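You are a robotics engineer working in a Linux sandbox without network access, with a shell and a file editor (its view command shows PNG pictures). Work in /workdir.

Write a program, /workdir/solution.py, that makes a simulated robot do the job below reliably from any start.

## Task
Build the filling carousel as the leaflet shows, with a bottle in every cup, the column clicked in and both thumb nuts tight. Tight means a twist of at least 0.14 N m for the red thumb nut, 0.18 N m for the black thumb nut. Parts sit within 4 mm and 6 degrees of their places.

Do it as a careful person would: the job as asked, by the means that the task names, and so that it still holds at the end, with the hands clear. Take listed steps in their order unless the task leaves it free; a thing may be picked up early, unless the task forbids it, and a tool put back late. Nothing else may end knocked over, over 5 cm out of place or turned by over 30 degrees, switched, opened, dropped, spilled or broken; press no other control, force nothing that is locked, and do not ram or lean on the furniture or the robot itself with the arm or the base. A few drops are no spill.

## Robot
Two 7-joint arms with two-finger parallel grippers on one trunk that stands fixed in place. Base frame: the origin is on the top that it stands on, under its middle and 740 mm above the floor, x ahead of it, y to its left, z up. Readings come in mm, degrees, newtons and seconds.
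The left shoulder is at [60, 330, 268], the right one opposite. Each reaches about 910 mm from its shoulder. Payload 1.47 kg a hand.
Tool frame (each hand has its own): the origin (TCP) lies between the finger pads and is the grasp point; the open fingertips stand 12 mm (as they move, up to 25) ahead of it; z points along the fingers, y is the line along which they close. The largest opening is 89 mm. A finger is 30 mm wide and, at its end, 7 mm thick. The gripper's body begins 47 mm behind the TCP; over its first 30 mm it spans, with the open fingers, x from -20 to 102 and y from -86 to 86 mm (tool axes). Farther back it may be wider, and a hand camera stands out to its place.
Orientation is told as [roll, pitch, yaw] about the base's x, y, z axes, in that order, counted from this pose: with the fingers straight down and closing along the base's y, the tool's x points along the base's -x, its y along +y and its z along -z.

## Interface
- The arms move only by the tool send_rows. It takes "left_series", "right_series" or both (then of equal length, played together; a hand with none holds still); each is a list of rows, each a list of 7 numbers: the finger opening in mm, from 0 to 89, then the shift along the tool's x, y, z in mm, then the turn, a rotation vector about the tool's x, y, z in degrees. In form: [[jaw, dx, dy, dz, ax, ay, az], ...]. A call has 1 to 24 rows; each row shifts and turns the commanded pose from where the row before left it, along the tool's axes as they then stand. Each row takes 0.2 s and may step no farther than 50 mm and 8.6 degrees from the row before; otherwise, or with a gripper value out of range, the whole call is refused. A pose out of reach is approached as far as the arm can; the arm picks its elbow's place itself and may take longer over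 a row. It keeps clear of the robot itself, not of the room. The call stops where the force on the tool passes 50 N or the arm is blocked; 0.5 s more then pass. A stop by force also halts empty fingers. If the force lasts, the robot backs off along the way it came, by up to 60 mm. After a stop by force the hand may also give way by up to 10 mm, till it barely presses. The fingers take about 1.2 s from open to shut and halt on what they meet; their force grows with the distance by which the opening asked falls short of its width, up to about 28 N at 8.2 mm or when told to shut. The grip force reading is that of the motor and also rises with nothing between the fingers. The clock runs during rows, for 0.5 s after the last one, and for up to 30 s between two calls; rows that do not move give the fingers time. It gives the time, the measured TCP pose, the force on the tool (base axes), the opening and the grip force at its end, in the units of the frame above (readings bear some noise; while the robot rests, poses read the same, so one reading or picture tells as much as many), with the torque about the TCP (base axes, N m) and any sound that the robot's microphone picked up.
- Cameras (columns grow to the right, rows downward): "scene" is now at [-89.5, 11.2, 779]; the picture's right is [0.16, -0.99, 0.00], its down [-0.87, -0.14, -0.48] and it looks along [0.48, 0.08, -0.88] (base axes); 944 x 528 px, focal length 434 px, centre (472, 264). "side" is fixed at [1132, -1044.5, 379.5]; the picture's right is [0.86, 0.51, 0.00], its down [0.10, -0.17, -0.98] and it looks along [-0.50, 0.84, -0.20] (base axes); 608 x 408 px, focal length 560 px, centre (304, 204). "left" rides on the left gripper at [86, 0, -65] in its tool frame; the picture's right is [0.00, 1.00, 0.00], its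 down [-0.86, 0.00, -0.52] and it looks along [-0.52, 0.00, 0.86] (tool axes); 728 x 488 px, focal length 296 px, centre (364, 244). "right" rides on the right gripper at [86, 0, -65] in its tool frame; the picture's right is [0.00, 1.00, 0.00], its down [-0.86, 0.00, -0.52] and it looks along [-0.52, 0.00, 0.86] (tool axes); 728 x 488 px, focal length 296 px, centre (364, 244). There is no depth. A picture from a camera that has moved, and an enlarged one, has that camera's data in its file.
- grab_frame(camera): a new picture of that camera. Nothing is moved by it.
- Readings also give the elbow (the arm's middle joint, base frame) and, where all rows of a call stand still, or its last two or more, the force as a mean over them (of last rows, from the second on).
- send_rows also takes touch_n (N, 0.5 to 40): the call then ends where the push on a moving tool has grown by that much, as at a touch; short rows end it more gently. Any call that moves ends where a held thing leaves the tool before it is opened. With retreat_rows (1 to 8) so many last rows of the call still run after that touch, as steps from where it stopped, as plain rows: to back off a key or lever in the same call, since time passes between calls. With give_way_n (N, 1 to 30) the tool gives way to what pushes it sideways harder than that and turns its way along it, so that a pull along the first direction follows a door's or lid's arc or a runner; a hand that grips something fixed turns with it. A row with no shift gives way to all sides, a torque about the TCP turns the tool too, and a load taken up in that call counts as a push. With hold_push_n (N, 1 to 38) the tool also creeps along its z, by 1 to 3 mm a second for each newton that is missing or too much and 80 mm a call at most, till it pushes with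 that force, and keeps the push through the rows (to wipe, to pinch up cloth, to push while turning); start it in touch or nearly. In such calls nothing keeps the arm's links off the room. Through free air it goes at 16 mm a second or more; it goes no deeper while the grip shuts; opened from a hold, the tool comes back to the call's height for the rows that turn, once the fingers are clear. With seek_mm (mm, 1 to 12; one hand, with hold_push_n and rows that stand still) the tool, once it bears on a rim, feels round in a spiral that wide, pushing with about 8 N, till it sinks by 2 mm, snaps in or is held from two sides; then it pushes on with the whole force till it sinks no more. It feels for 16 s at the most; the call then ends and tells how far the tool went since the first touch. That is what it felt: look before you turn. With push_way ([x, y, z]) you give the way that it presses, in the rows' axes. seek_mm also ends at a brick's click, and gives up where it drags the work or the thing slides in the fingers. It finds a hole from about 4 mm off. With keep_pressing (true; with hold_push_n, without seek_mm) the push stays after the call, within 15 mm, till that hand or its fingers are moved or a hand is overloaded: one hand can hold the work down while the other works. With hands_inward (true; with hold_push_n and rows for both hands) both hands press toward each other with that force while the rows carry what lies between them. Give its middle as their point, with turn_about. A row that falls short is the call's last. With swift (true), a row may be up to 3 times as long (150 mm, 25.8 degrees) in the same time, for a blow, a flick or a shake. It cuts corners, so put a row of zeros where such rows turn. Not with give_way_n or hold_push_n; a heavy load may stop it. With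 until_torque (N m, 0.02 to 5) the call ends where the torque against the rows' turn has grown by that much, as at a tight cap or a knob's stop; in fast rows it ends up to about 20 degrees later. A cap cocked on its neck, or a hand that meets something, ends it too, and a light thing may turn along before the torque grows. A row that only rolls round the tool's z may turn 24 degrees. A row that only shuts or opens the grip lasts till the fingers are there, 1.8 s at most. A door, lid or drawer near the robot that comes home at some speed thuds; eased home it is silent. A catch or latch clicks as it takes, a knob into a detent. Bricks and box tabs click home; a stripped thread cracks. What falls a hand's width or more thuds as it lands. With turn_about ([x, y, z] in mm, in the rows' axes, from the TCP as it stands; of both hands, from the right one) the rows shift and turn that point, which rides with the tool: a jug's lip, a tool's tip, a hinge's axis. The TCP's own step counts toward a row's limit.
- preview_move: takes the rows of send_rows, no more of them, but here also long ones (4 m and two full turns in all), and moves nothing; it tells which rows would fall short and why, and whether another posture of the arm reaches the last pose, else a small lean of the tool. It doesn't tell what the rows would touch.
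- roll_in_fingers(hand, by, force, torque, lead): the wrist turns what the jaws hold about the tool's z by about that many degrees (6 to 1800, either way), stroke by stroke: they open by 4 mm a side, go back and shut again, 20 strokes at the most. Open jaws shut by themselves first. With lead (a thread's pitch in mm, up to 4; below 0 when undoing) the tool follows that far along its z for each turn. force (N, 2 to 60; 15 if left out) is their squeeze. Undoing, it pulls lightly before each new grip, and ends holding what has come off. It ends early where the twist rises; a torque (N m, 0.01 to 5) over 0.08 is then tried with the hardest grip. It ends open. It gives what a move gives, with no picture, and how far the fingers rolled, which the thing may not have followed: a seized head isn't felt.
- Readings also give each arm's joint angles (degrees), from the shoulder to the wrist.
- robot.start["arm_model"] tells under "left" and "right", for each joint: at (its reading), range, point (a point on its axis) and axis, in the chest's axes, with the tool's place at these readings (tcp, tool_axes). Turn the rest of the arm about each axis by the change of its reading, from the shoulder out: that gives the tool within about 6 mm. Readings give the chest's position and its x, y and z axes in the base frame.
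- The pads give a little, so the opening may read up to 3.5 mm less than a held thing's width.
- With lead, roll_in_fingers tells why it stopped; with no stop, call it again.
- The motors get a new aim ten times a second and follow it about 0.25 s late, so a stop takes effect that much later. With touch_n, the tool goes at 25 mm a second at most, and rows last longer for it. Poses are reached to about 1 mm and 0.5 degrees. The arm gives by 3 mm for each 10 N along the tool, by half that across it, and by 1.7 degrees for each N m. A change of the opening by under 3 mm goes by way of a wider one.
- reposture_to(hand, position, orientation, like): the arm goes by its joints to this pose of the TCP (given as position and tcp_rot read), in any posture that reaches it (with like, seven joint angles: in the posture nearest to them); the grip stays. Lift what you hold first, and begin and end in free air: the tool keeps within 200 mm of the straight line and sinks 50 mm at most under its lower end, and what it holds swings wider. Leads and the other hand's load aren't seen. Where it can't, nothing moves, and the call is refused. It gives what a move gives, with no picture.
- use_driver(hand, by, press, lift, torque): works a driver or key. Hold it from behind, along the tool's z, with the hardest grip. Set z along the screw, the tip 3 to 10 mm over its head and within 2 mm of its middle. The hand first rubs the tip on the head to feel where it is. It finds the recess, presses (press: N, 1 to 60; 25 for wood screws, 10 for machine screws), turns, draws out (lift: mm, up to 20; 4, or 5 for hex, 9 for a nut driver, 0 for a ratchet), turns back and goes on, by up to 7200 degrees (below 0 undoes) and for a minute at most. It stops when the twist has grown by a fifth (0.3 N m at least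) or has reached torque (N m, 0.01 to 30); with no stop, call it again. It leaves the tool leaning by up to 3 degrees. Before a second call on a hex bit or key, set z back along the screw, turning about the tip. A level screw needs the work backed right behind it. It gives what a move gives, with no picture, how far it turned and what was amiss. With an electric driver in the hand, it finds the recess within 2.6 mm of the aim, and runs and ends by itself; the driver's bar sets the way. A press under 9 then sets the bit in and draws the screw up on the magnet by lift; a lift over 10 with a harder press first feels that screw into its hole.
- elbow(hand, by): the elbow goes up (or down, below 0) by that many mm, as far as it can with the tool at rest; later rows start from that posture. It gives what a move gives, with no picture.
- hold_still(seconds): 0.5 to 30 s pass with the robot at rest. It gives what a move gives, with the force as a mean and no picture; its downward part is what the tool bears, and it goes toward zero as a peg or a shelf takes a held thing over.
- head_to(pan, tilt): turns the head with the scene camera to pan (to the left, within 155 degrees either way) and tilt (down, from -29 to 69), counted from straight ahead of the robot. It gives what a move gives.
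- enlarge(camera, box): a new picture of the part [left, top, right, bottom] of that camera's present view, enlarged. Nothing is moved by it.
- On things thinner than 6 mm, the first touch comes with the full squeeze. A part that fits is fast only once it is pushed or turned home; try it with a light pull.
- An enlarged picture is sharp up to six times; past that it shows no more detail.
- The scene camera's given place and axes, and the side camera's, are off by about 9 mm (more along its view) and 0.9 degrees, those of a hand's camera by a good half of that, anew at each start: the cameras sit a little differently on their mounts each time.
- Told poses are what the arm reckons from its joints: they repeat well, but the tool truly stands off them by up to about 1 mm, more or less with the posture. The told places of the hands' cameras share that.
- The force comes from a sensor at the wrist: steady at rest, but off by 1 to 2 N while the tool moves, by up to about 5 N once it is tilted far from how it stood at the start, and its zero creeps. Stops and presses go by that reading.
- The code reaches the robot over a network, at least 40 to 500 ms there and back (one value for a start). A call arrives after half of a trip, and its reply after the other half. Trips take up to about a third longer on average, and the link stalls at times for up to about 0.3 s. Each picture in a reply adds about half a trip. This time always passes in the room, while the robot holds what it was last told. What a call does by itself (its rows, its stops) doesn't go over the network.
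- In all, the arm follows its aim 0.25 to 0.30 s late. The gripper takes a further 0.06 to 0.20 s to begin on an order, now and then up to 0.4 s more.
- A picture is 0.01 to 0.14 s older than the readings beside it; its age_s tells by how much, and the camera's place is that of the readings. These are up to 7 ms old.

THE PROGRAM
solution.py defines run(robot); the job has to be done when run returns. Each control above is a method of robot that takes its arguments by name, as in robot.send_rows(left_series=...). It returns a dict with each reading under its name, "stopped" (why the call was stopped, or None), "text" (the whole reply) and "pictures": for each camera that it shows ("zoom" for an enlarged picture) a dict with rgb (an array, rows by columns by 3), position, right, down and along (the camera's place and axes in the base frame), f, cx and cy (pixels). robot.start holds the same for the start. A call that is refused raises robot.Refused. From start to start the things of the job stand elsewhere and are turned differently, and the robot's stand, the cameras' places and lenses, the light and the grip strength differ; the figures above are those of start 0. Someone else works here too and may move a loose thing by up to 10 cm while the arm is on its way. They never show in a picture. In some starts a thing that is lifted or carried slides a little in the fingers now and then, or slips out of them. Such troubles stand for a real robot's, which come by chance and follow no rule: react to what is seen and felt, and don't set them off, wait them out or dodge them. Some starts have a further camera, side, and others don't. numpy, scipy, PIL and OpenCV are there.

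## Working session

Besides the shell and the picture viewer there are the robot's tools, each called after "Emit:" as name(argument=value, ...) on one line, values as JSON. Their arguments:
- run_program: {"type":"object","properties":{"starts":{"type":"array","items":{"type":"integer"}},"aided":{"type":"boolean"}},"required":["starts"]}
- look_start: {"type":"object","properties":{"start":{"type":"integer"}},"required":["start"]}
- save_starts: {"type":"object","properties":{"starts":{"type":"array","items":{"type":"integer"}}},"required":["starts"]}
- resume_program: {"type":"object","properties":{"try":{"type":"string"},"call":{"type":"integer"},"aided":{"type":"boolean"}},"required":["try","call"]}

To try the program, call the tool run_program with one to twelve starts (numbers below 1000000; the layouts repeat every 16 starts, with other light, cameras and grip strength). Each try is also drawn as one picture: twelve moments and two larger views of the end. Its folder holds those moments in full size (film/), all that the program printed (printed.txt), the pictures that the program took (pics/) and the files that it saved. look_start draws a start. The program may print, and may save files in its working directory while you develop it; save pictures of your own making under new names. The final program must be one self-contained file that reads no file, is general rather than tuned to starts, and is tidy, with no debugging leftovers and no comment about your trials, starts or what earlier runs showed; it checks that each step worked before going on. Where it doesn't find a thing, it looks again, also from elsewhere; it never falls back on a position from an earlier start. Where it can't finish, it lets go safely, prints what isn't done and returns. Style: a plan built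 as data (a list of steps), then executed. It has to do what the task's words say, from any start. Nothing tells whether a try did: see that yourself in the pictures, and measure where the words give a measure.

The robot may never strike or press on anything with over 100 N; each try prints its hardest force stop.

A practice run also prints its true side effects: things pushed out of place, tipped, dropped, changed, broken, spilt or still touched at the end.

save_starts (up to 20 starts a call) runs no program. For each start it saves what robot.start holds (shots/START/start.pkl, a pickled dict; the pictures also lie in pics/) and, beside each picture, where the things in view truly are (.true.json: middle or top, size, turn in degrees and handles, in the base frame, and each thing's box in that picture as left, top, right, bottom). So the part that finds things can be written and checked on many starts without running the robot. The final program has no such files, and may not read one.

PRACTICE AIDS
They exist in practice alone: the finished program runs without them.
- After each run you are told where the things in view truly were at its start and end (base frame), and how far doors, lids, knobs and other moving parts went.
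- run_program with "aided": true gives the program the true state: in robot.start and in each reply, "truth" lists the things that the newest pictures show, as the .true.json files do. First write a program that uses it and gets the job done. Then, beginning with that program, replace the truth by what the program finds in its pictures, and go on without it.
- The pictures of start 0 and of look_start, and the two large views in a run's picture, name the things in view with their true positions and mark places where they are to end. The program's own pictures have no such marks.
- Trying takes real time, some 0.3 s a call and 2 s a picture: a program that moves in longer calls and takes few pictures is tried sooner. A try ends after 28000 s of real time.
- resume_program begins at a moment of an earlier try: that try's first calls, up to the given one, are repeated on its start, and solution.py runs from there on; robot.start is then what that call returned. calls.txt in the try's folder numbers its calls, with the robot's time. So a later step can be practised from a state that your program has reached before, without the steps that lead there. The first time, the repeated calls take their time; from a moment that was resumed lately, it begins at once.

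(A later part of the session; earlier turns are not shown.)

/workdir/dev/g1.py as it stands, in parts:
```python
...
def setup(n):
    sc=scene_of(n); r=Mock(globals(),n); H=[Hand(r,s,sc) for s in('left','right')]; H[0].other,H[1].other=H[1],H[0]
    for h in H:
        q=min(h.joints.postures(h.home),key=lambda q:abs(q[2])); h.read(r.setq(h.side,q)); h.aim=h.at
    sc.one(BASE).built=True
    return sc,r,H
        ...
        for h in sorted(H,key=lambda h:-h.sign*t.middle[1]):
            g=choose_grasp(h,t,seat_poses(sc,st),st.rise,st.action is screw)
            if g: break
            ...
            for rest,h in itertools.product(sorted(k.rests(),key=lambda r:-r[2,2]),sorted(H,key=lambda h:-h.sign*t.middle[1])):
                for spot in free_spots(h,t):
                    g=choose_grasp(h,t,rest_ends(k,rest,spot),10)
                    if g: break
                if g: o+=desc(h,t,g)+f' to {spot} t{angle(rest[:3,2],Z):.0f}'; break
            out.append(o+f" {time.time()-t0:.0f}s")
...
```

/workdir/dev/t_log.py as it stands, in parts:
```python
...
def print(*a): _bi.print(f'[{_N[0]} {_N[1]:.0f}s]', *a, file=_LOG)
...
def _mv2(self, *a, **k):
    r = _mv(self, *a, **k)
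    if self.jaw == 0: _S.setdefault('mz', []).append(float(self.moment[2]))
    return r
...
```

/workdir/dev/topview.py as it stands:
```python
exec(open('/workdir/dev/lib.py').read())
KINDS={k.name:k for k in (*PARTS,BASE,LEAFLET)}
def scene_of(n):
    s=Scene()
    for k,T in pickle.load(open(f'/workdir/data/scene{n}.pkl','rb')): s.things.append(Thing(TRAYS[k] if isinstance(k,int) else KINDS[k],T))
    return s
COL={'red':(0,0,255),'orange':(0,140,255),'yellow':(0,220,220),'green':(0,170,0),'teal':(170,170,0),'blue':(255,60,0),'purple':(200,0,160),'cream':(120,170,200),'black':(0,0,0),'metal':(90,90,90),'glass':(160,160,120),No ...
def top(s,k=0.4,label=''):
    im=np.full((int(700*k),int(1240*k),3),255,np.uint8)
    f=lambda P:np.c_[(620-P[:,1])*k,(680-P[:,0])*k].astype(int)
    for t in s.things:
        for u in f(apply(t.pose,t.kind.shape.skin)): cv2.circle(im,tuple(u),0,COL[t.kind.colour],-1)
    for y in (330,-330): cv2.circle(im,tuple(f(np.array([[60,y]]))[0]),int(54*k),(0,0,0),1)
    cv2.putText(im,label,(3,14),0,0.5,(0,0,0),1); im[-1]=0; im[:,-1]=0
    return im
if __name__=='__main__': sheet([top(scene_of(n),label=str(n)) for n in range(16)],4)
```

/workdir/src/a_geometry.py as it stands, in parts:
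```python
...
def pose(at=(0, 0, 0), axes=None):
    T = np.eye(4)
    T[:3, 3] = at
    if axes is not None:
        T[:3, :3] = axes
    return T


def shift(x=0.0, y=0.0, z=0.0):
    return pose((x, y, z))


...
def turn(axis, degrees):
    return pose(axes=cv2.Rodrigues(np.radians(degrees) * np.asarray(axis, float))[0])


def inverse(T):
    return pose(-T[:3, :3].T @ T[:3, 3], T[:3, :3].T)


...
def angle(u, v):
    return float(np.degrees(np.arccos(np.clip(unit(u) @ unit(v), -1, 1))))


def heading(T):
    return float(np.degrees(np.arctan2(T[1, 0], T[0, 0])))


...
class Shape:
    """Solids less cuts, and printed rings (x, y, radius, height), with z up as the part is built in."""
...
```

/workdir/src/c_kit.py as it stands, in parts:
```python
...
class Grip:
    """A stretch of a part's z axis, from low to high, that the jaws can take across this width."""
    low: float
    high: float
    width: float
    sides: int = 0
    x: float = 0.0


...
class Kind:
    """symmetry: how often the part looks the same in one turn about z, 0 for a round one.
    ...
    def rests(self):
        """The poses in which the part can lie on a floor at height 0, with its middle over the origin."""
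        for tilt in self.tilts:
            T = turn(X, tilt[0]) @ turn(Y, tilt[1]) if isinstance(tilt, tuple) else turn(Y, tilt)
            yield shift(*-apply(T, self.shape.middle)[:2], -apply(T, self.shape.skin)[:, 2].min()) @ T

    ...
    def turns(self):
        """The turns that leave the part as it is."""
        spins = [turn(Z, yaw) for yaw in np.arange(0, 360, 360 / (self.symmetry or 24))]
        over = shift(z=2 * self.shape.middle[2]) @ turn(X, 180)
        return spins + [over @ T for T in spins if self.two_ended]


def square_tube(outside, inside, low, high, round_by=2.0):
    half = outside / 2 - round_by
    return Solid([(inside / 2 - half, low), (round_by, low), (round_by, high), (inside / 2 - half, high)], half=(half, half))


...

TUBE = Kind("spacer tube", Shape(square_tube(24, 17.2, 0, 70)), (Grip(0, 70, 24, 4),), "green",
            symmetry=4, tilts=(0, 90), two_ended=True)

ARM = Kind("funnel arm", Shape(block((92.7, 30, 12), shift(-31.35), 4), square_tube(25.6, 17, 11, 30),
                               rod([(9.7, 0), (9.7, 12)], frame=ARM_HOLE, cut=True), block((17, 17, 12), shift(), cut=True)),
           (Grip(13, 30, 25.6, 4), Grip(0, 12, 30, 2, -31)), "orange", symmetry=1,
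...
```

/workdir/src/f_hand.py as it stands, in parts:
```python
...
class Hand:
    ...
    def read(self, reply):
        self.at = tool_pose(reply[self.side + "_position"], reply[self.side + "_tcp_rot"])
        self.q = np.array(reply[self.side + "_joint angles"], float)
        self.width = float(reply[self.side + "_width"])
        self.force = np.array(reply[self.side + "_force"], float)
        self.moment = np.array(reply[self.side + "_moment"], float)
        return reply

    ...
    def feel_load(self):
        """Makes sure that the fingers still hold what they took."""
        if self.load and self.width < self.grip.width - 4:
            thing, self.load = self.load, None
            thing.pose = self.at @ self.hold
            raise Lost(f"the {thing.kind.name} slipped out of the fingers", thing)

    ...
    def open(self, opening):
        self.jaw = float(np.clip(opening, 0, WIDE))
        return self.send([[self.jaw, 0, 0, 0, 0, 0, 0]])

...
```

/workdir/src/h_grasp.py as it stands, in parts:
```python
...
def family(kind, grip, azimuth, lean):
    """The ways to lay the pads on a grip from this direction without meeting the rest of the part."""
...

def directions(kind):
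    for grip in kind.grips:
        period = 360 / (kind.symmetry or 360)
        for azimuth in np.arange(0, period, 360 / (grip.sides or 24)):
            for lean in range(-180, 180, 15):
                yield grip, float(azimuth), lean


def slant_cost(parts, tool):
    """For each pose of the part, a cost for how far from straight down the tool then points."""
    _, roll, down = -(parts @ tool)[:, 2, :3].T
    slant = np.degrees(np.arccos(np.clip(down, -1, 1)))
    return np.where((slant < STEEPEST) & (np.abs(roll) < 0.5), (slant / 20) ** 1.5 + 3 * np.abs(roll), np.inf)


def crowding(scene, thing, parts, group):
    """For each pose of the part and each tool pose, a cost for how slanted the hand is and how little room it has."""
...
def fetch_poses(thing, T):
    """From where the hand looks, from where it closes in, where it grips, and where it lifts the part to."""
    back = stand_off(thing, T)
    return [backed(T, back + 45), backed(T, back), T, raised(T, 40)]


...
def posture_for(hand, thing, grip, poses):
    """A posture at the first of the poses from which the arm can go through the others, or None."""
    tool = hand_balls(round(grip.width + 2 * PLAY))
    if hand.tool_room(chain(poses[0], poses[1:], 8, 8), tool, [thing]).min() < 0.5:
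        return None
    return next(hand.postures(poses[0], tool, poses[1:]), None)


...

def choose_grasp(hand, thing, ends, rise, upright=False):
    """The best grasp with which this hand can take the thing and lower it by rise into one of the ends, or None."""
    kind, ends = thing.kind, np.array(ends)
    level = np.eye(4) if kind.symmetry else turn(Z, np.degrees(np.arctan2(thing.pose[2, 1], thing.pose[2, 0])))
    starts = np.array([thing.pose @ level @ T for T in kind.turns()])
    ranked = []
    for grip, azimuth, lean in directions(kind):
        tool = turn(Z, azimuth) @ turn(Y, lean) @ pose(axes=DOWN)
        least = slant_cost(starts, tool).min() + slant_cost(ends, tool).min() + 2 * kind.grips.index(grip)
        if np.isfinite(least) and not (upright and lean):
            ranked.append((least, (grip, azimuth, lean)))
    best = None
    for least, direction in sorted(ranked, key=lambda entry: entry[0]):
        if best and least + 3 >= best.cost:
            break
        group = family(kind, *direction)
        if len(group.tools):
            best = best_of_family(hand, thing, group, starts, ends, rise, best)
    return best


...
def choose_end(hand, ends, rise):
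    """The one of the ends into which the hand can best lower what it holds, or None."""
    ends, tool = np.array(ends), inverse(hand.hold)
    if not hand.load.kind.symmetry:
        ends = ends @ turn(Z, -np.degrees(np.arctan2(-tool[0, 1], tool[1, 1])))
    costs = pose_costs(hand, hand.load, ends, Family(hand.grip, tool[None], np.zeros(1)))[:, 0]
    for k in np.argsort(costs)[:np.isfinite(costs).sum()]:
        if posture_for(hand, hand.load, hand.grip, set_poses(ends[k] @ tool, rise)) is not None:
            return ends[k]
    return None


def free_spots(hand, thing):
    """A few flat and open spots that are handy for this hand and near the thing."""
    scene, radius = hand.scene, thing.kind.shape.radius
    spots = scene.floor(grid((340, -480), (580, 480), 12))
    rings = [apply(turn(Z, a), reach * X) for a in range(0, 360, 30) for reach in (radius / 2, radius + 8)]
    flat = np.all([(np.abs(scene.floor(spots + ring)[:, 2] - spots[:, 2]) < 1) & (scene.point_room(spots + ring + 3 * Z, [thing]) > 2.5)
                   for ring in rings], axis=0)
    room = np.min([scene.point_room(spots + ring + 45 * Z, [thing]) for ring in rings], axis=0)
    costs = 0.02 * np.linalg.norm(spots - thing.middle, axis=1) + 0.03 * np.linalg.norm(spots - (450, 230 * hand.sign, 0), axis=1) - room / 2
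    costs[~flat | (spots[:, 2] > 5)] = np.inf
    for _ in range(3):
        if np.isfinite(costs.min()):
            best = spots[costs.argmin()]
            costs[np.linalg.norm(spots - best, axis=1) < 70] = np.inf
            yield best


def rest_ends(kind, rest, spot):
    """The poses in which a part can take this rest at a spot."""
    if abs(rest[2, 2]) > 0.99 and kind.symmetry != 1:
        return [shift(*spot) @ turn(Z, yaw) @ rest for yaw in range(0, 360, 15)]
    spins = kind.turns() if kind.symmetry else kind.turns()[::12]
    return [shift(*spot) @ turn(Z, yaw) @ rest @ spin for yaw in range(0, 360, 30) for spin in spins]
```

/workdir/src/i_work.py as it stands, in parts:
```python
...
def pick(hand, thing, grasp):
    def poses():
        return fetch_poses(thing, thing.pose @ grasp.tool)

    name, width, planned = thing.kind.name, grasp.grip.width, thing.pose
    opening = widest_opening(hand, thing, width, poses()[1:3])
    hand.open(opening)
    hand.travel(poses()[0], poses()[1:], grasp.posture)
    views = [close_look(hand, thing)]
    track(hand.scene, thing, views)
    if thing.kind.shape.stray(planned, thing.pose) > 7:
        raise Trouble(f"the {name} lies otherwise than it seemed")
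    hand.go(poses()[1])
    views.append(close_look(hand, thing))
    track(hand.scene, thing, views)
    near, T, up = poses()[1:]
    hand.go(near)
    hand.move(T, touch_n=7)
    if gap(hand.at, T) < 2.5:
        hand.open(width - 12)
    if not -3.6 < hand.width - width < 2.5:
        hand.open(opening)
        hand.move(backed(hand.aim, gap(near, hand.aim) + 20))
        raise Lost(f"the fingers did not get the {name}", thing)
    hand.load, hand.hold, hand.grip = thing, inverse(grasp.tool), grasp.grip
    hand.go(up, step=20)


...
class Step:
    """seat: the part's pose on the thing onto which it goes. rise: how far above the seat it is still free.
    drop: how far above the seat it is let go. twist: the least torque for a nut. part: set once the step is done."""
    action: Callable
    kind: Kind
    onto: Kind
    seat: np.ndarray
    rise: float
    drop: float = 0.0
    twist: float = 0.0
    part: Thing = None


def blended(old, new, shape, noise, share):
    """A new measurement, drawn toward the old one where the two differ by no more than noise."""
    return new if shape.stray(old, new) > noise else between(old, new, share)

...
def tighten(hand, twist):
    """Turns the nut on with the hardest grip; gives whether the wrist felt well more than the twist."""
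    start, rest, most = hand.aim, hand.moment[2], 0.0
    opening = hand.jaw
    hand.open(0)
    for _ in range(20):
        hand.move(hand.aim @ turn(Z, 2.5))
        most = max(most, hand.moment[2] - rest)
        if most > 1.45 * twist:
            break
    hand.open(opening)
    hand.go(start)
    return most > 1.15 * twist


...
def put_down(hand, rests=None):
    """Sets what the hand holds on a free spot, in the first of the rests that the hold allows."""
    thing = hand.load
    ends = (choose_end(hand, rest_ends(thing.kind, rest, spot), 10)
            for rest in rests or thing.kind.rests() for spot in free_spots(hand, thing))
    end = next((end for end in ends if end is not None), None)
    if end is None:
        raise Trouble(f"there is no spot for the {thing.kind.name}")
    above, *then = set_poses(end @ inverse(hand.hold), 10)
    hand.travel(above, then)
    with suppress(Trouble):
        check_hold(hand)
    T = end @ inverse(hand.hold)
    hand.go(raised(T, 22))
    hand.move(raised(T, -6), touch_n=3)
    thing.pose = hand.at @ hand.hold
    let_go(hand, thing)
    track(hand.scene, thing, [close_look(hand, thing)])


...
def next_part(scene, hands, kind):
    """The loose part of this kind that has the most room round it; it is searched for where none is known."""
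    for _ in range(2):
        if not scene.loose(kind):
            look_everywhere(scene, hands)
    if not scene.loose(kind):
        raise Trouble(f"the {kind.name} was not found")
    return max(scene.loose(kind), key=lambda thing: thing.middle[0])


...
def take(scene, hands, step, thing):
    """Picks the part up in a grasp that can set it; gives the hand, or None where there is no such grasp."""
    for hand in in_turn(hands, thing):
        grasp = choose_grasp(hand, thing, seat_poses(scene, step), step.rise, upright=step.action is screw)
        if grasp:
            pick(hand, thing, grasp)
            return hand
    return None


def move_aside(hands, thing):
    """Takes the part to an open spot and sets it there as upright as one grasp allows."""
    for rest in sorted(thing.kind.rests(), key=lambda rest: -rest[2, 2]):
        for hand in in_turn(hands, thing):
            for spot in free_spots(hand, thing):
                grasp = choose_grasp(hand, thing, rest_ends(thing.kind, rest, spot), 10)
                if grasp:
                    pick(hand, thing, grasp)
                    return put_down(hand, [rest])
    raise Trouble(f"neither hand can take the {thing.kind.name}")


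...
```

```bash
cd /workdir && cat > /tmp/d.py <<'E'
__name__='x'; exec(open('/workdir/dev/g1.py').read())
def explore(n,kind,leans,spins=None):
    sc,r,H=setup(n); t=sc.one(kind); print(t.middle,heading(t.pose),t.pose[:3,2],'leaflet',sc.one(LEAFLET).pose[:3,3])
    level = np.eye(4) if kind.symmetry else turn(Z, np.degrees(np.arctan2(t.pose[2, 1], t.pose[2, 0])))
    starts=np.array([t.pose@level@T for T in (spins or kind.turns())])
    for lean in leans:
        g=family(kind,kind.grips[0],0.0,lean)
        if not len(g.tools): print(lean,'no tools'); continue
        c=crowding(sc,t,starts,g)+g.costs; o=[]
        for i in np.flatnonzero(np.isfinite(c.min(1))):
            T=starts[i]@g.tools[c[i].argmin()]
            ok=''.join(h.side[0] for h in H if posture_for(h,t,g.grip,fetch_poses(t,T)) is not None)
            o.append(f"{np.degrees(np.arctan2(-T[1,2],-T[0,2])):.0f}/{angle(T[:3,2],-Z):.0f}:{c[i].min():.0f}{ok}")
        print(lean,len(g.tools),' '.join(o))
explore(2,FUNNEL,(-60,-45,-30,-15,15,30,45,60))
explore(15,TUBE,(-60,-45,-30,-15,0,15,30,45,60),[turn(Z,a) for a in range(0,360,15)])
E
OMP_NUM_THREADS=1 python3 /tmp/d.py
```

```text
[440.13 188.96  20.86] -79.61828746024669 [ 0.01 -0.98  0.21] leaflet [260.29  52.39   0.59]
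-60 100 -54/23:5lr -89/18:3lr -125/23:4lr -142/33:7lr
-45 95 -71/35:6lr -89/33:4lr -108/35:7lr
-30 93 -80/49:9lr -89/48:8lr
-15 83 
15 83 
30 93 
45 95 -89/33:5lr -108/35:7lr -71/35:6lr
60 100 -89/18:3lr -125/23:4lr -142/33:7lr -54/23:5lr
[ 110.99 -215.39   35.16] 5.924817765073166 [ 0. -0.  1.] leaflet [258.29  36.73  -0.55]
-60 94 -174/60:8 -159/60:8 -144/60:8 -129/60:8 -114/60:8 -99/60:8 -84/60:8 -69/60:8 -54/60:8 -39/60:8r -24/60:8r 96/60:9 111/60:9 126/60:8 141/60:8 156/60:8 171/60:8
-45 106 -174/45:5 -159/45:5 -144/45:5 -129/45:5 -114/45:5 -99/45:5 -84/45:5 -69/45:5 -54/45:5 -39/45:5 -24/45:5r 96/45:5 111/45:5 126/45:5 141/45:5 156/45:5 171/45:5
-30 103 -174/30:3 -159/30:3 -144/30:3 -129/30:3 -114/30:3 -99/30:3 -84/30:3 -69/30:3 -54/30:3 -39/30:3 -24/30:4 96/30:5 111/30:3 126/30:3 141/30:3 156/30:3 171/30:3
-15 95 -174/15:2 -159/15:2 -144/15:2 -129/15:2 -114/15:2 -99/15:2 -84/15:2 -69/15:2 -54/15:2 -39/15:2 -24/15:3 -9/15:7 111/15:4 126/15:2 141/15:2 156/15:2 171/15:2
0 98 -78/0:2 -78/0:3 -78/0:3 -78/0:3 -78/0:2 -78/0:2 -78/0:2 -78/0:2 -78/0:2 -78/0:2 -78/0:2 -78/0:2 -78/0:3 -78/0:3 -78/0:2 -78/0:2 -78/0:2 -78/0:2 -78/0:2 -78/0:2 -78/0:2 -78/0:2
15 95 111/15:4 126/15:2 141/15:2 156/15:2 171/15:2 -174/15:3 -159/15:5 -144/15:5 -129/15:4 -114/15:2 -99/15:2 -84/15:2 -69/15:2 -54/15:2 -39/15:2 -24/15:3 -9/15:7
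30 103 96/30:5 111/30:3 126/30:3 141/30:3 156/30:3 171/30:3 -174/30:3 -159/30:3 -144/30:3 -129/30:3 -114/30:3 -99/30:3 -84/30:3 -69/30:3 -54/30:3 -39/30:3 -24/30:4
45 106 96/45:5 111/45:4 126/45:4 141/45:4 156/45:4 171/45:4 -174/45:4 -159/45:4 -144/45:4 -129/45:4 -114/45:4 -99/45:4 -84/45:4 -69/45:4 -54/45:4 -39/45:4 -24/45:5r
60 94 81/60:8 96/60:6 111/60:6 126/60:6 141/60:6 156/60:6 171/60:6 -174/60:6 -159/60:6 -144/60:6 -129/60:6 -114/60:6 -99/60:6 -84/60:6 -69/60:6 -54/60:6 -39/60:6 -24/60:6r
```

```bash
cd /workdir && python3 - <<'E'
p='src/c_kit.py'; s=open(p).read()
s=s.replace('''    """A stretch of a part's z axis, from low to high, that the jaws can take across this width."""
    low: float
    high: float
    width: float
    sides: int = 0
    x: float = 0.0
''','''    """A stretch of a part's z axis, from low to high, that the jaws can take across this width, from so many sides
    (0 for any) counted from the phase. A grip over the corners may give, as the part turns in the jaws."""
    low: float
    high: float
    width: float
    sides: int = 0
    x: float = 0.0
    phase: float = 0.0
    give: float = 0.0
''')
s=s.replace('''TUBE = Kind("spacer tube", Shape(square_tube(24, 17.2, 0, 70)), (Grip(0, 70, 24, 4),), "green",
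            symmetry=4, tilts=(0, 90), two_ended=True)
''','''TUBE = Kind("spacer tube", Shape(square_tube(24, 17.2, 0, 70)),
            (Grip(0, 70, 24, 4), *[Grip(0, 70, width, 4, phase=phase, give=width - 24)
                                   for width, phase in ((28.5, 15), (28.5, 75), (31.3, 30), (31.3, 60), (32.3, 45))]),
            "green", symmetry=4, tilts=(0, 90), two_ended=True)
''')
open(p,'w').write(s)
p='src/h_grasp.py'; s=open(p).read()
s=s.replace('''def directions(kind):
    for grip in kind.grips:
        period = 360 / (kind.symmetry or 360)
        for azimuth in np.arange(0, period, 360 / (grip.sides or 24)):
            for lean in range(-180, 180, 15):
                yield grip, float(azimuth), lean
''','''def directions(kind):
    for grip in kind.grips:
        period = 360 / (kind.symmetry or 360)
        for azimuth in np.arange(0, period, 360 / (grip.sides or 24)):
            for lean in range(-180, 180, 15):
                yield grip, float(azimuth + grip.phase), lean
''')
s=s.replace('''def choose_grasp(hand, thing, ends, rise, upright=False):
    """The best grasp with which this hand can take the thing and lower it by rise into one of the ends, or None."""''','''def choose_grasp(hand, thing, ends, rise, suits):
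    """The best grasp with which this hand can take the thing and lower it by rise into one of the ends, or None.

    suits tells of a grip and a lean whether they will do.
    """''')
s=s.replace("if np.isfinite(least) and not (upright and lean):","if np.isfinite(least) and suits(grip, lean):")
s=s.replace("    for _ in range(3):\n        if np.isfinite(costs.min())","    for _ in range(2):\n        if np.isfinite(costs.min())")
s=s.replace('''def rest_ends(kind, rest, spot):
    """The poses in which a part can take this rest at a spot."""
    if abs(rest[2, 2]) > 0.99 and kind.symmetry != 1:
        return [shift(*spot) @ turn(Z, yaw) @ rest for yaw in range(0, 360, 15)]
    spins = kind.turns() if kind.symmetry else kind.turns()[::12]
    return [shift(*spot) @ turn(Z, yaw) @ rest @ spin for yaw in range(0, 360, 30) for spin in spins]
''','''def rest_ends(hand, thing, rest):
    """The poses in which a part can take this rest at a free spot."""
    spins = [np.eye(4)] if abs(rest[2, 2]) > 0.99 else thing.kind.turns()[::1 if thing.kind.symmetry else 12]
    return [shift(*spot) @ turn(Z, yaw) @ rest @ spin for spot in free_spots(hand, thing) for yaw in range(0, 360, 30) for spin in spins]
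''')
s=s.replace("    kind, ends = thing.kind, np.array(ends)\n","    kind, ends = thing.kind, np.reshape(ends, (-1, 4, 4))\n")
s=s.replace("slant_cost(ends, tool).min() +","slant_cost(ends, tool).min(initial=np.inf) +")
s=s.replace("    ends, tool = np.array(ends), inverse(hand.hold)\n","    ends, tool = np.reshape(ends, (-1, 4, 4)), inverse(hand.hold)\n")
open(p,'w').write(s)
p='src/i_work.py'; s=open(p).read()
s=s.replace('''        hand.open(width - 12)
    if not -3.6 < hand.width - width < 2.5:''','''        hand.open(0)
    if not -3.6 - grasp.grip.give < hand.width - width < 2.5:''')
s=s.replace('''    ends = (choose_end(hand, rest_ends(thing.kind, rest, spot), 10)
            for rest in rests or thing.kind.rests() for spot in free_spots(hand, thing))
''','''    ends = (choose_end(hand, rest_ends(hand, thing, rest), 10) for rest in rests or thing.kind.rests())
''')
s=s.replace('''step.rise, upright=step.action is screw)''','''step.rise, step.suits)''')
s=s.replace('''    part: Thing = None

''','''    part: Thing = None

    def suits(self, grip, lean):
        return not grip.give and not (self.twist and lean)

''')
s=s.replace('''            for spot in free_spots(hand, thing):
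                grasp = choose_grasp(hand, thing, rest_ends(thing.kind, rest, spot), 10)
                if grasp:
                    pick(hand, thing, grasp)
                    return put_down(hand, [rest])
''','''            grasp = choose_grasp(hand, thing, rest_ends(hand, thing, rest), 10, lambda grip, lean: True)
            if grasp:
                pick(hand, thing, grasp)
                return put_down(hand, [rest])
''')
open(p,'w').write(s)
p='src/f_hand.py'; s=open(p).read()
s=s.replace("self.width < self.grip.width - 4:","self.width < self.grip.width - self.grip.give - 4:")
open(p,'w').write(s)
p='dev/g1.py'; s=open(p).read()
s=s.replace("st.rise,st.action is screw)","st.rise,st.suits)")
s=s.replace('''                for spot in free_spots(h,t):
                    g=choose_grasp(h,t,rest_ends(k,rest,spot),10)
                    if g: break
''','''                g=choose_grasp(h,t,rest_ends(h,t,rest),10,lambda g,l:True); spot=list(free_spots(h,t))
''')
open(p,'w').write(s)
p='dev/t_log.py'; s=open(p).read()
s=s.replace("if self.jaw == 0: _S","if self.jaw == 0 and not self.load: _S")
open(p,'w').write(s)
E
export OMP_NUM_THREADS=1; (python3 dev/g1.py 2 > /tmp/o1 2>&1 & python3 dev/g1.py 15 > /tmp/o2 2>&1; wait); cat /tmp/o1 /tmp/o2; dev/build.sh dev/t_log.py
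```

```text
2 funnel aside [440. 189.  21.] l c5.5 w51 l15 tip0,47.5 to [array([352., 288.,   4.]), array([580., 120.,   0.])] t72 8s
15 spacer tube aside [ 111. -215.   35.] r c17.4 w31 l45 tip8,47.5 to [array([ 352., -180.,    4.]), array([ 424., -180.,    4.])] t0 42s
built
```

Emit:
run_program(starts=[0,2,15,7])

```text
start 0: the program ran to its end; ended at 195 s after 119 calls; force stops 0; side effects: none; picture: runs/016_start0/film.png
truly, at the start (base frame, mm): carousel base middle [433.0, 65.0, 30.0], turned 91.0 degrees; thrust ring middle [370.0, -327.0, 16.0], turned 90.0 degrees; turntable middle [500.0, -277.0, 27.0], turned 90.0 degrees; index pin middle [600.0, -5.0, 22.0], turned -101.0 degrees; ruled bottle middle [217.0, 322.0, 40.0], turned 30.0 degrees; ruled bottle middle [566.0, 155.0, 40.0], turned -87.0 degrees; ruled bottle middle [391.0, 226.0, 44.0], turned -135.0 degrees; ruled bottle middle [448.0, 476.0, 40.0], turned 46.0 degrees; ruled bottle middle [547.0, 498.0, 40.0], turned 58.0 degrees; ruled bottle middle [199.0, 501.0, 40.0], turned 78.0 degrees; spacer tube middle [478.0, -157.0, 39.0], turned 4.0 degrees; funnel arm middle [552.0, 359.0, 27.0], turned -4.0 degrees; collar funnel middle [567.0, 273.0, 33.0], turned -107.0 degrees; strainer middle [450.0, 359.0, 13.0], turned -109.0 degrees; dust lid middle [352.0, 488.0, 13.0], turned 67.0 degrees; square column middle [300.0, -247.0, 22.0], turned -70.0 degrees
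truly, at the end (base frame, mm): carousel base middle [433.0, 65.0, 30.0], turned 91.0 degrees; thrust ring middle [433.0, 33.0, 17.0], turned 91.0 degrees; turntable middle [434.0, 33.0, 34.0], turned 91.0 degrees; index pin middle [600.0, -5.0, 22.0], turned -101.0 degrees; ruled bottle middle [217.0, 322.0, 40.0], turned 30.0 degrees; ruled bottle middle [566.0, 155.0, 40.0], turned -87.0 degrees; ruled bottle middle [391.0, 226.0, 44.0], turned -135.0 degrees; ruled bottle middle [448.0, 476.0, 40.0], turned 46.0 degrees; ruled bottle middle [547.0, 498.0, 40.0], turned 58.0 degrees; spacer tube middle [478.0, -157.0, 39.0], turned 4.0 degrees; funnel arm middle [552.0, 359.0, 27.0], turned -4.0 degrees; collar funnel middle [567.0, 273.0, 33.0], turned -107.0 degrees; strainer middle [450.0, 359.0, 13.0], turned -109.0 degrees; dust lid middle [352.0, 488.0, 13.0], turned 67.0 degrees; square column middle [300.0, -247.0, 22.0], turned -71.0 degrees; red thumb nut middle [68.0, -242.0, 8.0], turned 130.0 degrees
calls 119 sim 195 cpu 305 real 508 MB 652

start 2: the program ran to its end; ended at 619 s after 295 calls; force stops 0; side effects: none; picture: runs/016_start2/film.png
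truly, at the start (base frame, mm): carousel base middle [416.0, 29.0, 30.0], turned 97.0 degrees; thrust ring middle [376.0, -328.0, 16.0], turned 90.0 degrees; turntable middle [552.0, -321.0, 27.0], turned -81.0 degrees; index pin middle [594.0, -101.0, 22.0], turned -169.0 degrees; ruled bottle middle [362.0, 223.0, 44.0], turned -11.0 degrees; ruled bottle middle [602.0, 171.0, 40.0], turned 119.0 degrees; ruled bottle middle [339.0, 379.0, 44.0], turned 154.0 degrees; ruled bottle middle [393.0, 462.0, 40.0], turned -136.0 degrees; ruled bottle middle [203.0, 481.0, 40.0], turned -172.0 degrees; ruled bottle middle [218.0, 304.0, 40.0], turned -95.0 degrees; spacer tube middle [587.0, -45.0, 35.0], turned -169.0 degrees; funnel arm middle [556.0, 79.0, 15.0], turned -92.0 degrees; collar funnel middle [440.0, 188.0, 21.0], turned 144.0 degrees; strainer middle [557.0, 380.0, 14.0], turned -11.0 degrees; dust lid middle [482.0, 404.0, 17.0], turned 30.0 degrees; square column middle [307.0, -248.0, 22.0], turned 118.0 degrees
truly, at the end (base frame, mm): carousel base middle [416.0, 29.0, 30.0], turned 97.0 degrees; thrust ring middle [420.0, -3.0, 17.0], turned 89.0 degrees; turntable middle [420.0, -3.0, 34.0], turned -83.0 degrees; index pin middle [492.0, 5.0, 26.0], turned -121.0 degrees; ruled bottle middle [379.0, -34.0, 63.0], turned -28.0 degrees; ruled bottle middle [414.0, 48.0, 63.0], turned 129.0 degrees; ruled bottle middle [427.0, -54.0, 63.0], turned 178.0 degrees; ruled bottle middle [373.0, 17.0, 63.0], turned -126.0 degrees; ruled bottle middle [203.0, 481.0, 40.0], turned -172.0 degrees; ruled bottle middle [468.0, -23.0, 63.0], turned -78.0 degrees; spacer tube middle [587.0, -45.0, 35.0], turned -169.0 degrees; funnel arm middle [556.0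, 79.0, 15.0], turned -92.0 degrees; collar funnel middle [440.0, 188.0, 21.0], turned 144.0 degrees; strainer middle [557.0, 380.0, 14.0], turned -11.0 degrees; dust lid middle [482.0, 404.0, 17.0], turned 30.0 degrees; square column middle [307.0, -248.0, 22.0], turned -65.0 degrees
calls 295 sim 619 cpu 110 real 830 MB 666

start 15: the program ran to its end; ended at 594 s after 273 calls; force stops 0; side effects: none; picture: runs/016_start15/film.png
truly, at the start (base frame, mm): carousel base middle [388.0, 53.0, 30.0], turned 89.0 degrees; thrust ring middle [370.0, -327.0, 16.0], turned 90.0 degrees; turntable middle [533.0, -290.0, 27.0], turned 30.0 degrees; index pin middle [506.0, -29.0, 22.0], turned -180.0 degrees; ruled bottle middle [500.0, 226.0, 44.0], turned 11.0 degrees; ruled bottle middle [426.0, 504.0, 40.0], turned -8.0 degrees; ruled bottle middle [501.0, 339.0, 44.0], turned -22.0 degrees; ruled bottle middle [398.0, 336.0, 44.0], turned 122.0 degrees; ruled bottle middle [210.0, 510.0, 40.0], turned -54.0 degrees; ruled bottle middle [419.0, 228.0, 44.0], turned -60.0 degrees; spacer tube middle [111.0, -217.0, 35.0], turned -82.0 degrees; funnel arm middle [553.0, -12.0, 15.0], turned 82.0 degrees; collar funnel middle [536.0, 142.0, 29.0], turned 109.0 degrees; strainer middle [616.0, 260.0, 9.0], turned -178.0 degrees; dust lid middle [437.0, 405.0, 17.0], turned 90.0 degrees; square column middle [300.0, -247.0, 22.0], turned -73.0 degrees
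truly, at the end (base frame, mm): carousel base middle [388.0, 53.0, 30.0], turned 89.0 degrees; thrust ring middle [388.0, 21.0, 17.0], turned 89.0 degrees; turntable middle [388.0, 21.0, 34.0], turned 30.0 degrees; index pin middle [461.0, 21.0, 26.0], turned 93.0 degrees; ruled bottle middle [343.0, 48.0, 63.0], turned -16.0 degrees; ruled bottle middle [342.0, -5.0, 63.0], turned 3.0 degrees; ruled bottle middle [388.0, 73.0, 63.0], turned -16.0 degrees; ruled bottle middle [433.0, -5.0, 63.0], turned 100.0 degrees; ruled bottle middle [210.0, 510.0, 40.0], turned -54.0 degrees; ruled bottle middle [388.0, -31.0, 63.0], turned -71.0 degrees; spacer tube middle [111.0, -217.0, 35.0], turned -82.0 degrees; funnel arm middle [553.0, -12.0, 15.0], turned 82.0 degrees; collar funnel middle [536.0, 142.0, 29.0], turned 109.0 degrees; strainer middle [616.0, 260.0, 9.0], turned -178.0 degrees; dust lid middle [437.0, 405.0, 17.0], turned 90.0 degrees; square column middle [300.0, -247.0, 22.0], turned -71.0 degrees
calls 273 sim 594 cpu 98 real 790 MB 653

start 7: the program ran to its end; ended at 1142 s after 552 calls; force stops 0; side effects: none; picture: runs/016_start7/film.png
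truly, at the start (base frame, mm): carousel base middle [392.0, 52.0, 30.0], turned 90.0 degrees; thrust ring middle [370.0, -327.0, 16.0], turned 90.0 degrees; turntable middle [524.0, -286.0, 27.0], turned -18.0 degrees; index pin middle [369.0, -104.0, 22.0], turned -58.0 degrees; ruled bottle middle [188.0, 402.0, 40.0], turned 154.0 degrees; ruled bottle middle [537.0, 402.0, 44.0], turned -69.0 degrees; ruled bottle middle [436.0, 306.0, 44.0], turned -158.0 degrees; ruled bottle middle [490.0, 485.0, 40.0], turned -22.0 degrees; ruled bottle middle [613.0, 352.0, 40.0], turned 83.0 degrees; ruled bottle middle [406.0, 243.0, 44.0], turned 17.0 degrees; spacer tube middle [339.0, -255.0, 39.0], turned -94.0 degrees; funnel arm middle [574.0, 5.0, 15.0], turned 84.0 degrees; collar funnel middle [336.0, 523.0, 29.0], turned -99.0 degrees; strainer middle [235.0, 314.0, 9.0], turned 148.0 degrees; dust lid middle [554.0, 239.0, 17.0], turned 167.0 degrees; square column middle [300.0, -247.0, 22.0], turned -48.0 degrees
truly, at the end (base frame, mm): carousel base middle [392.0, 51.0, 30.0], turned 89.0 degrees; thrust ring middle [391.0, 19.0, 17.0], turned 87.0 degrees; turntable middle [391.0, 19.0, 34.0], turned -30.0 degrees; index pin middle [464.0, 18.0, 26.0], turned -83.0 degrees; ruled bottle middle [437.0, 44.0, 63.0], turned 167.0 degrees; ruled bottle middle [347.0, 45.0, 63.0], turned -60.0 degrees; ruled bottle middle [390.0, -33.0, 63.0], turned -178.0 degrees; ruled bottle middle [347.0, -8.0, 63.0], turned -21.0 degrees; ruled bottle middle [392.0, 70.0, 63.0], turned 86.0 degrees; ruled bottle middle [436.0, -8.0, 63.0], turned 39.0 degrees; spacer tube middle [393.0, 134.0, 85.0], turned -91.0 degrees; funnel arm middle [574.0, 5.0, 15.0],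 turned 84.0 degrees; collar funnel middle [336.0, 523.0, 29.0], turned -99.0 degrees; strainer middle [235.0, 314.0, 9.0], turned 148.0 degrees; dust lid middle [554.0, 239.0, 17.0], turned 167.0 degrees; square column middle [392.0, 134.0, 87.0], turned 90.0 degrees
calls 552 sim 1142 cpu 145 real 1569 MB 651
```

```bash
cd /workdir; cat > dev/show.sh <<'E'
#!/bin/bash
# terse view of logs: lines without deep indentation
for d in "$@"; do echo "--- $d"; grep -Ev '^\[[0-9]+ [0-9]+s\]     ' runs/$d/log.txt | grep -Ev '== .* cost [0-4]\.[0-9] ' | cut -c1-${W:-230} | uniq -f2; done
E
chmod +x dev/show.sh; dev/show.sh 016_start{0,2,15,7}
```

```text
--- 016_start0
[56 79s] survey 36cpu [] [array([-2.5,  2.8, -4.5, -0.5,  0.2,  0.3]), array([-3. ,  4.7,  0.8, -0.1,  0.5,  0.2])]
[95 156s] == red thumb nut [ 129. -208.    8.] t0 right None 1cpu
[97 161s] == red thumb nut [ 129. -208.    8.] t0 left None 1cpu
[97 161s] == red thumb nut [ 129. -208.    8.] t0 right cost 12.2 w27.3 slant 45 tip [-7.1  3.7 13. ] 5cpu
[103 172s] red thumb nut: the red thumb nut is not where it was
[117 187s] stock 0cpu gone [] new [('red thumb nut', [68.0, -243.0, 8.0], 0)] missing []
[117 187s] == red thumb nut [  68. -243.    8.] t0 right None 1cpu
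[119 195s] == red thumb nut [  68. -243.    8.] t0 left None 2cpu
[119 195s] == red thumb nut [  68. -243.    8.] t0 right None 6cpu
[119 195s] == red thumb nut [  68. -243.    8.] t0 left None 10cpu
[119 195s] == red thumb nut [  68. -243.    8.] t0 right None 2cpu
[119 195s] == red thumb nut [  68. -243.    8.] t0 left None 2cpu
[119 195s] == red thumb nut [  68. -243.    8.] t0 right None 0cpu
[119 195s] == red thumb nut [  68. -243.    8.] t0 left None 0cpu
[119 195s] red thumb nut: neither hand can take the red thumb nut
[119 195s] == red thumb nut [  68. -243.    8.] t0 right None 1cpu
[119 195s] == red thumb nut [  68. -243.    8.] t0 left None 2cpu
[119 195s] == red thumb nut [  68. -243.    8.] t0 right None 6cpu
[119 195s] == red thumb nut [  68. -243.    8.] t0 left None 10cpu
[119 195s] == red thumb nut [  68. -243.    8.] t0 right None 2cpu
[119 195s] == red thumb nut [  68. -243.    8.] t0 left None 3cpu
[119 195s] == red thumb nut [  68. -243.    8.] t0 right None 0cpu
[119 195s] == red thumb nut [  68. -243.    8.] t0 left None 0cpu
[119 195s] red thumb nut: neither hand can take the red thumb nut
[119 195s] == red thumb nut [  68. -243.    8.] t0 right None 1cpu
[119 195s] == red thumb nut [  68. -243.    8.] t0 left None 2cpu
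[119 195s] == red thumb nut [  68. -243.    8.] t0 right None 6cpu
[119 195s] == red thumb nut [  68. -243.    8.] t0 left None 11cpu
[119 195s] == red thumb nut [  68. -243.    8.] t0 right None 2cpu
[119 195s] == red thumb nut [  68. -243.    8.] t0 left None 3cpu
[119 195s] == red thumb nut [  68. -243.    8.] t0 right None 0cpu
[119 195s] == red thumb nut [  68. -243.    8.] t0 left None 0cpu
[119 195s] red thumb nut: neither hand can take the red thumb nut
[119 195s] == red thumb nut [  68. -243.    8.] t0 right None 1cpu
[119 195s] == red thumb nut [  68. -243.    8.] t0 left None 2cpu
[119 195s] == red thumb nut [  68. -243.    8.] t0 right None 6cpu
[119 195s] == red thumb nut [  68. -243.    8.] t0 left None 11cpu
[119 195s] == red thumb nut [  68. -243.    8.] t0 right None 2cpu
[119 195s] == red thumb nut [  68. -243.    8.] t0 left None 3cpu
[119 195s] == red thumb nut [  68. -243.    8.] t0 right None 0cpu
[119 195s] == red thumb nut [  68. -243.    8.] t0 left None 0cpu
[119 195s] red thumb nut: neither hand can take the red thumb nut
[119 195s] == red thumb nut [  68. -243.    8.] t0 right None 1cpu
[119 195s] == red thumb nut [  68. -243.    8.] t0 left None 2cpu
[119 195s] == red thumb nut [  68. -243.    8.] t0 right None 7cpu
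[119 195s] == red thumb nut [  68. -243.    8.] t0 left None 12cpu
[119 195s] == red thumb nut [  68. -243.    8.] t0 right None 2cpu
[119 195s] == red thumb nut [  68. -243.    8.] t0 left None 3cpu
[119 195s] == red thumb nut [  68. -243.    8.] t0 right None 0cpu
[119 195s] == red thumb nut [  68. -243.    8.] t0 left None 0cpu
[119 195s] red thumb nut: neither hand can take the red thumb nut
[119 195s] == red thumb nut [  68. -243.    8.] t0 right None 1cpu
[119 195s] == red thumb nut [  68. -243.    8.] t0 left None 3cpu
[119 195s] == red thumb nut [  68. -243.    8.] t0 right None 7cpu
[119 195s] == red thumb nut [  68. -243.    8.] t0 left None 12cpu
[119 195s] == red thumb nut [  68. -243.    8.] t0 right None 2cpu
[119 195s] == red thumb nut [  68. -243.    8.] t0 left None 3cpu
[119 195s] == red thumb nut [  68. -243.    8.] t0 right None 0cpu
[119 195s] == red thumb nut [  68. -243.    8.] t0 left None 0cpu
[119 195s] red thumb nut: neither hand can take the red thumb nut
[119 195s] == red thumb nut [  68. -243.    8.] t0 right None 1cpu
[119 195s] == red thumb nut [  68. -243.    8.] t0 left None 3cpu
[119 195s] == red thumb nut [  68. -243.    8.] t0 right None 7cpu
[119 195s] == red thumb nut [  68. -243.    8.] t0 left None 12cpu
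[119 195s] == red thumb nut [  68. -243.    8.] t0 right None 2cpu
[119 195s] == red thumb nut [  68. -243.    8.] t0 left None 3cpu
[119 195s] == red thumb nut [  68. -243.    8.] t0 right None 0cpu
[119 195s] == red thumb nut [  68. -243.    8.] t0 left None 0cpu
[119 195s] red thumb nut: neither hand can take the red thumb nut
[119 195s] == red thumb nut [  68. -243.    8.] t0 right None 1cpu
[119 195s] == red thumb nut [  68. -243.    8.] t0 left None 3cpu
[119 195s] == red thumb nut [  68. -243.    8.] t0 right None 7cpu
[119 195s] == red thumb nut [  68. -243.    8.] t0 left None 13cpu
[119 195s] == red thumb nut [  68. -243.    8.] t0 right None 2cpu
[119 195s] == red thumb nut [  68. -243.    8.] t0 left None 3cpu
[119 195s] == red thumb nut [  68. -243.    8.] t0 right None 0cpu
[119 195s] == red thumb nut [  68. -243.    8.] t0 left None 0cpu
[119 195s] red thumb nut: neither hand can take the red thumb nut
[119 195s] == red thumb nut [  68. -243.    8.] t0 right None 1cpu
[119 195s] == red thumb nut [  68. -243.    8.] t0 left None 3cpu
[119 195s] == red thumb nut [  68. -243.    8.] t0 right None 7cpu
[119 195s] == red thumb nut [  68. -243.    8.] t0 left None 13cpu
[119 195s] == red thumb nut [  68. -243.    8.] t0 right None 2cpu
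[119 195s] == red thumb nut [  68. -243.    8.] t0 left None 3cpu
[119 195s] == red thumb nut [  68. -243.    8.] t0 right None 0cpu
[119 195s] == red thumb nut [  68. -243.    8.] t0 left None 0cpu
[119 195s] red thumb nut: neither hand can take the red thumb nut
[119 195s] not done: ['red thumb nut', 'index pin', 'bottle', 'bottle', 'bottle', 'bottle', 'bottle', 'bottle', 'column', 'spacer tube', 'funnel arm', 'black thumb nut', 'funnel', 'strainer', 'lid']
[119 195s] END [119, 194.7]
--- 016_start2
[57 86s] survey 50cpu [] [array([ -0.3,  -0.8, -11.3,   0.5,   0. ,   0. ]), array([-1.6, -6.1, -7.9, -0.7, -0.1,  0. ])]
[69 133s]    send r  | row 7 (right hand): the held thing left the tool | F [ 0.1 -0.6 -0.2] w 0.0 at [ 392.8 -213.4  107.3]
[69 133s] thrust ring: the thrust ring slipped out of the fingers
[83 150s] stock 1cpu gone [] new [('thrust ring', [377.0, -326.0, 15.0], 0)] missing []
[138 380s]    roll r torqu=0.17 | fingers rolled: 285.0 / strokes: 4 / stopped: the twist at the wrist rose to the torque asked for | F [ 0.3  0.  -0.1] w 41.6 at [420.7  -3.4  79. ]
[142 385s]    tighten True [0.26]
[265 546s] bottle: the left hand has no free way
[295 619s] not done: ['bottle', 'column', 'spacer tube', 'funnel arm', 'black thumb nut', 'funnel', 'strainer', 'lid']
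[295 619s] END [295, 618.8]
--- 016_start15
[54 75s] survey 35cpu [] [array([-0.5,  0.8, -0.2, -0.4,  0.1,  0.1]), array([-1.3, -0.7,  4. , -0.2,  0.1,  0.1])]
[119 351s]    roll r torqu=0.17 | fingers rolled: 41.0 / strokes: 2 / stopped: the twist at the wrist rose to the torque asked for | F [-0.1  0.2  0. ] w 41.6 at [387.   21.9  79.3]
[123 356s]    tighten True [0.27]
[243 516s] bottle: the left hand has no free way
[273 594s] not done: ['bottle', 'column', 'spacer tube', 'funnel arm', 'black thumb nut', 'funnel', 'strainer', 'lid']
[273 594s] END [273, 594.4]
--- 016_start7
[59 95s] survey 36cpu [] [array([ 0.6,  4. , -2.5,  0.3, -0.2, -0.2]), array([-0.3,  7.2, 10.8, -0.7, -0.2, -0.1])]
[99 183s] == red thumb nut [ 158. -265.    8.] t0 right None 1cpu
[101 188s] == red thumb nut [ 158. -265.    8.] t0 left None 2cpu
[101 188s] == red thumb nut [ 158. -265.    8.] t0 right cost 8.9 w27.3 slant 30 tip [-6.9  4.1 10. ] 5cpu
[114 213s] red thumb nut: the fingers did not get the red thumb nut
[128 232s] stock 1cpu gone [] new [('red thumb nut', [158.0, -265.0, 8.0], 0)] missing []
[128 232s] == red thumb nut [ 158. -265.    8.] t0 right None 1cpu
[130 240s] == red thumb nut [ 158. -265.    8.] t0 left None 3cpu
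[130 240s] == red thumb nut [ 158. -265.    8.] t0 right cost 8.9 w27.3 slant 30 tip [-6.8  4.2 10. ] 5cpu
[143 266s] red thumb nut: the fingers did not get the red thumb nut
[157 285s] stock 1cpu gone [] new [('red thumb nut', [158.0, -265.0, 8.0], 0)] missing []
[157 285s] == red thumb nut [ 158. -265.    8.] t0 right None 1cpu
[159 294s] == red thumb nut [ 158. -265.    8.] t0 left None 2cpu
[159 294s] == red thumb nut [ 158. -265.    8.] t0 right cost 8.9 w27.3 slant 30 tip [-7.8  1.9 10. ] 5cpu
[177 328s] put down [ 412. -215.   12.] 0
[195 500s]    roll r torqu=0.17 | fingers rolled: 109.0 / strokes: 3 / stopped: the twist at the wrist rose to the torque asked for | F [-0.5 -0.1 -0.1] w 42.1 at [391.6  20.3  77.6]
[199 505s]    tighten True [0.31]
[224 573s] index pin: the right hand did not get there (out of reach)
[248 632s] index pin: the left hand did not get there (out of reach)
[271 683s] == index pin [466.  19.  26.] t0 left cost 5.1 w16 slant 0 tip [ -1.4 -11.9  24. ] 7cpu
[290 729s] index pin: the left hand did not get there (out of reach)
[292 732s] == index pin [465.  19.  26.] t0 left cost 5.1 w16 slant 0 tip [  1.4 -11.9  24. ] 7cpu
[311 778s] index pin: the left hand did not get there (out of reach)
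[452 991s] == column [ 301. -246.   22.] t90 right cost 10.2 w16 slant 30 tip [  4.   -0.  117.5] 2cpu
[469 1021s]    send r hold_=25 | the right: [-1.2, -1.3, -28.8] / heard: snap / row 6 (right hand): it sank and bears again, or is held from two sides | F [-1.1  0.1 -0.5] w 16.1 at [392.  115.7 141.8]
[494 1059s] spacer tube: the spacer tube sits askew
[502 1075s] spacer tube: the left hand did not get there (out of reach)
[552 1142s] not done: ['spacer tube', 'funnel arm', 'black thumb nut', 'funnel', 'strainer', 'lid']
[552 1142s] END [552, 1142.3]
```

```bash
cd /workdir && f() { grep -E "^\[($2) " runs/$1/log.txt | cut -c1-200; echo; }; f 016_start15 '24[0-9]|23[89]' | head -12; f 016_start7 '10[6-9]|11[0-4]' ; f 016_start7 '21[4-9]|22[0-4]';  f 016_start7 '48[6-9]|49[0-9]|50[0-2]'
```

```text
[239 508s]      send l touch=6 | row 1 (left hand): TOUCH | F [-0.6 -0.1  1.1] w 18.9 at [433.8  -5.2 114.6]
[239 508s]      sink -0.3
[242 511s]      seat [ 0.6 -0.3 -1.  -0.3  0.4  0.1] 0.77 0.94
[242 511s] == bottle [209. 509.  40.] t0 left cost 3.3 w19.2 slant 15 tip [ 0. -0. 67.] 3cpu
[243 516s] bottle: the left hand has no free way
[245 520s] == bottle [209. 509.  40.] t0 left cost 3.3 w19.2 slant 15 tip [ 0. -0. 67.] 3cpu
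[246 524s] bottle: the left hand has no free way
[248 528s] == bottle [209. 509.  40.] t0 left cost 3.3 w19.2 slant 15 tip [ 0. -0. 67.] 3cpu
[249 532s] bottle: the left hand has no free way

[108 206s]      track [ 0.3 -0.3 -0.   0.   0.   0. ] 0.87 1.00
[110 207s]      track [ 0.1  0.  -0.  -0.  -0.   0.3] 0.89 1.00
[112 210s]      send r touch=7 | right hand out of reach, approached as far as the arm can: row 1 (row 1: the arm would meet the robot's body; short by 8.0 mm and 0.0 degrees) | F [-0.2  0.2 -0.2] w 4
[114 213s] red thumb nut: the fingers did not get the red thumb nut

[214 526s]      hold [ 1.3 -0.2 -1.8  0.1 -1.2  0. ] w 15.6
[215 526s]      base [ 0. -0. -0.] onto [ 0. -0. -0. -0.  0. -0.]
[219 533s]      send r touch=6 | row 1 (right hand): TOUCH | F [-0.5  0.3  1. ] w 15.6 at [476.5  20.1  53.8]
[219 533s]      sink 2.9
[220 550s]      send r hold_=10 | the right: [-0.9, -1.5, -0.2] | F [4.7 4.9 8.4] w 15.6 at [476.1  18.9  53.3]
[221 552s]      send r touch=6 | row 1 (right hand): TOUCH | F [-0.1  0.5  0.2] w 15.6 at [476.2  19.2  53.4]
[221 552s]      sink 2.5
[222 569s]      send r hold_=10 | the right: [-2.0, -1.8, -0.5] | F [ 5.8 -5.4  9.8] w 15.6 at [474.4  17.5  52.6]
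[224 573s] index pin: the right hand did not get there (out of reach)

[486 1046s]      hold [-0.9  0.4  0.3 -0.   0.2 -0.1] w 23.9
[488 1046s]      base [-0.2 -0.4 -0.1] onto [-0.1 -0.8  1.4 -0.1 -0.  -0.5]
[491 1056s]      send r touch=6 |  | F [-0.4 -0.6  0.3] w 23.9 at [392.8 146.  123.2]
[491 1056s]      sink -3.5
[494 1059s] spacer tube: the spacer tube sits askew
[498 1067s] == spacer tube [393. 132.  82.] t0 left cost 3.9 w24 slant 14 tip [-4.   0.  49.9] 1cpu
[501 1073s]      track [ 1.4  0.3 -1.5 -6.9 -1.4 -0.5] 0.73 0.85
[502 1075s] spacer tube: the left hand did not get there (out of reach)
```

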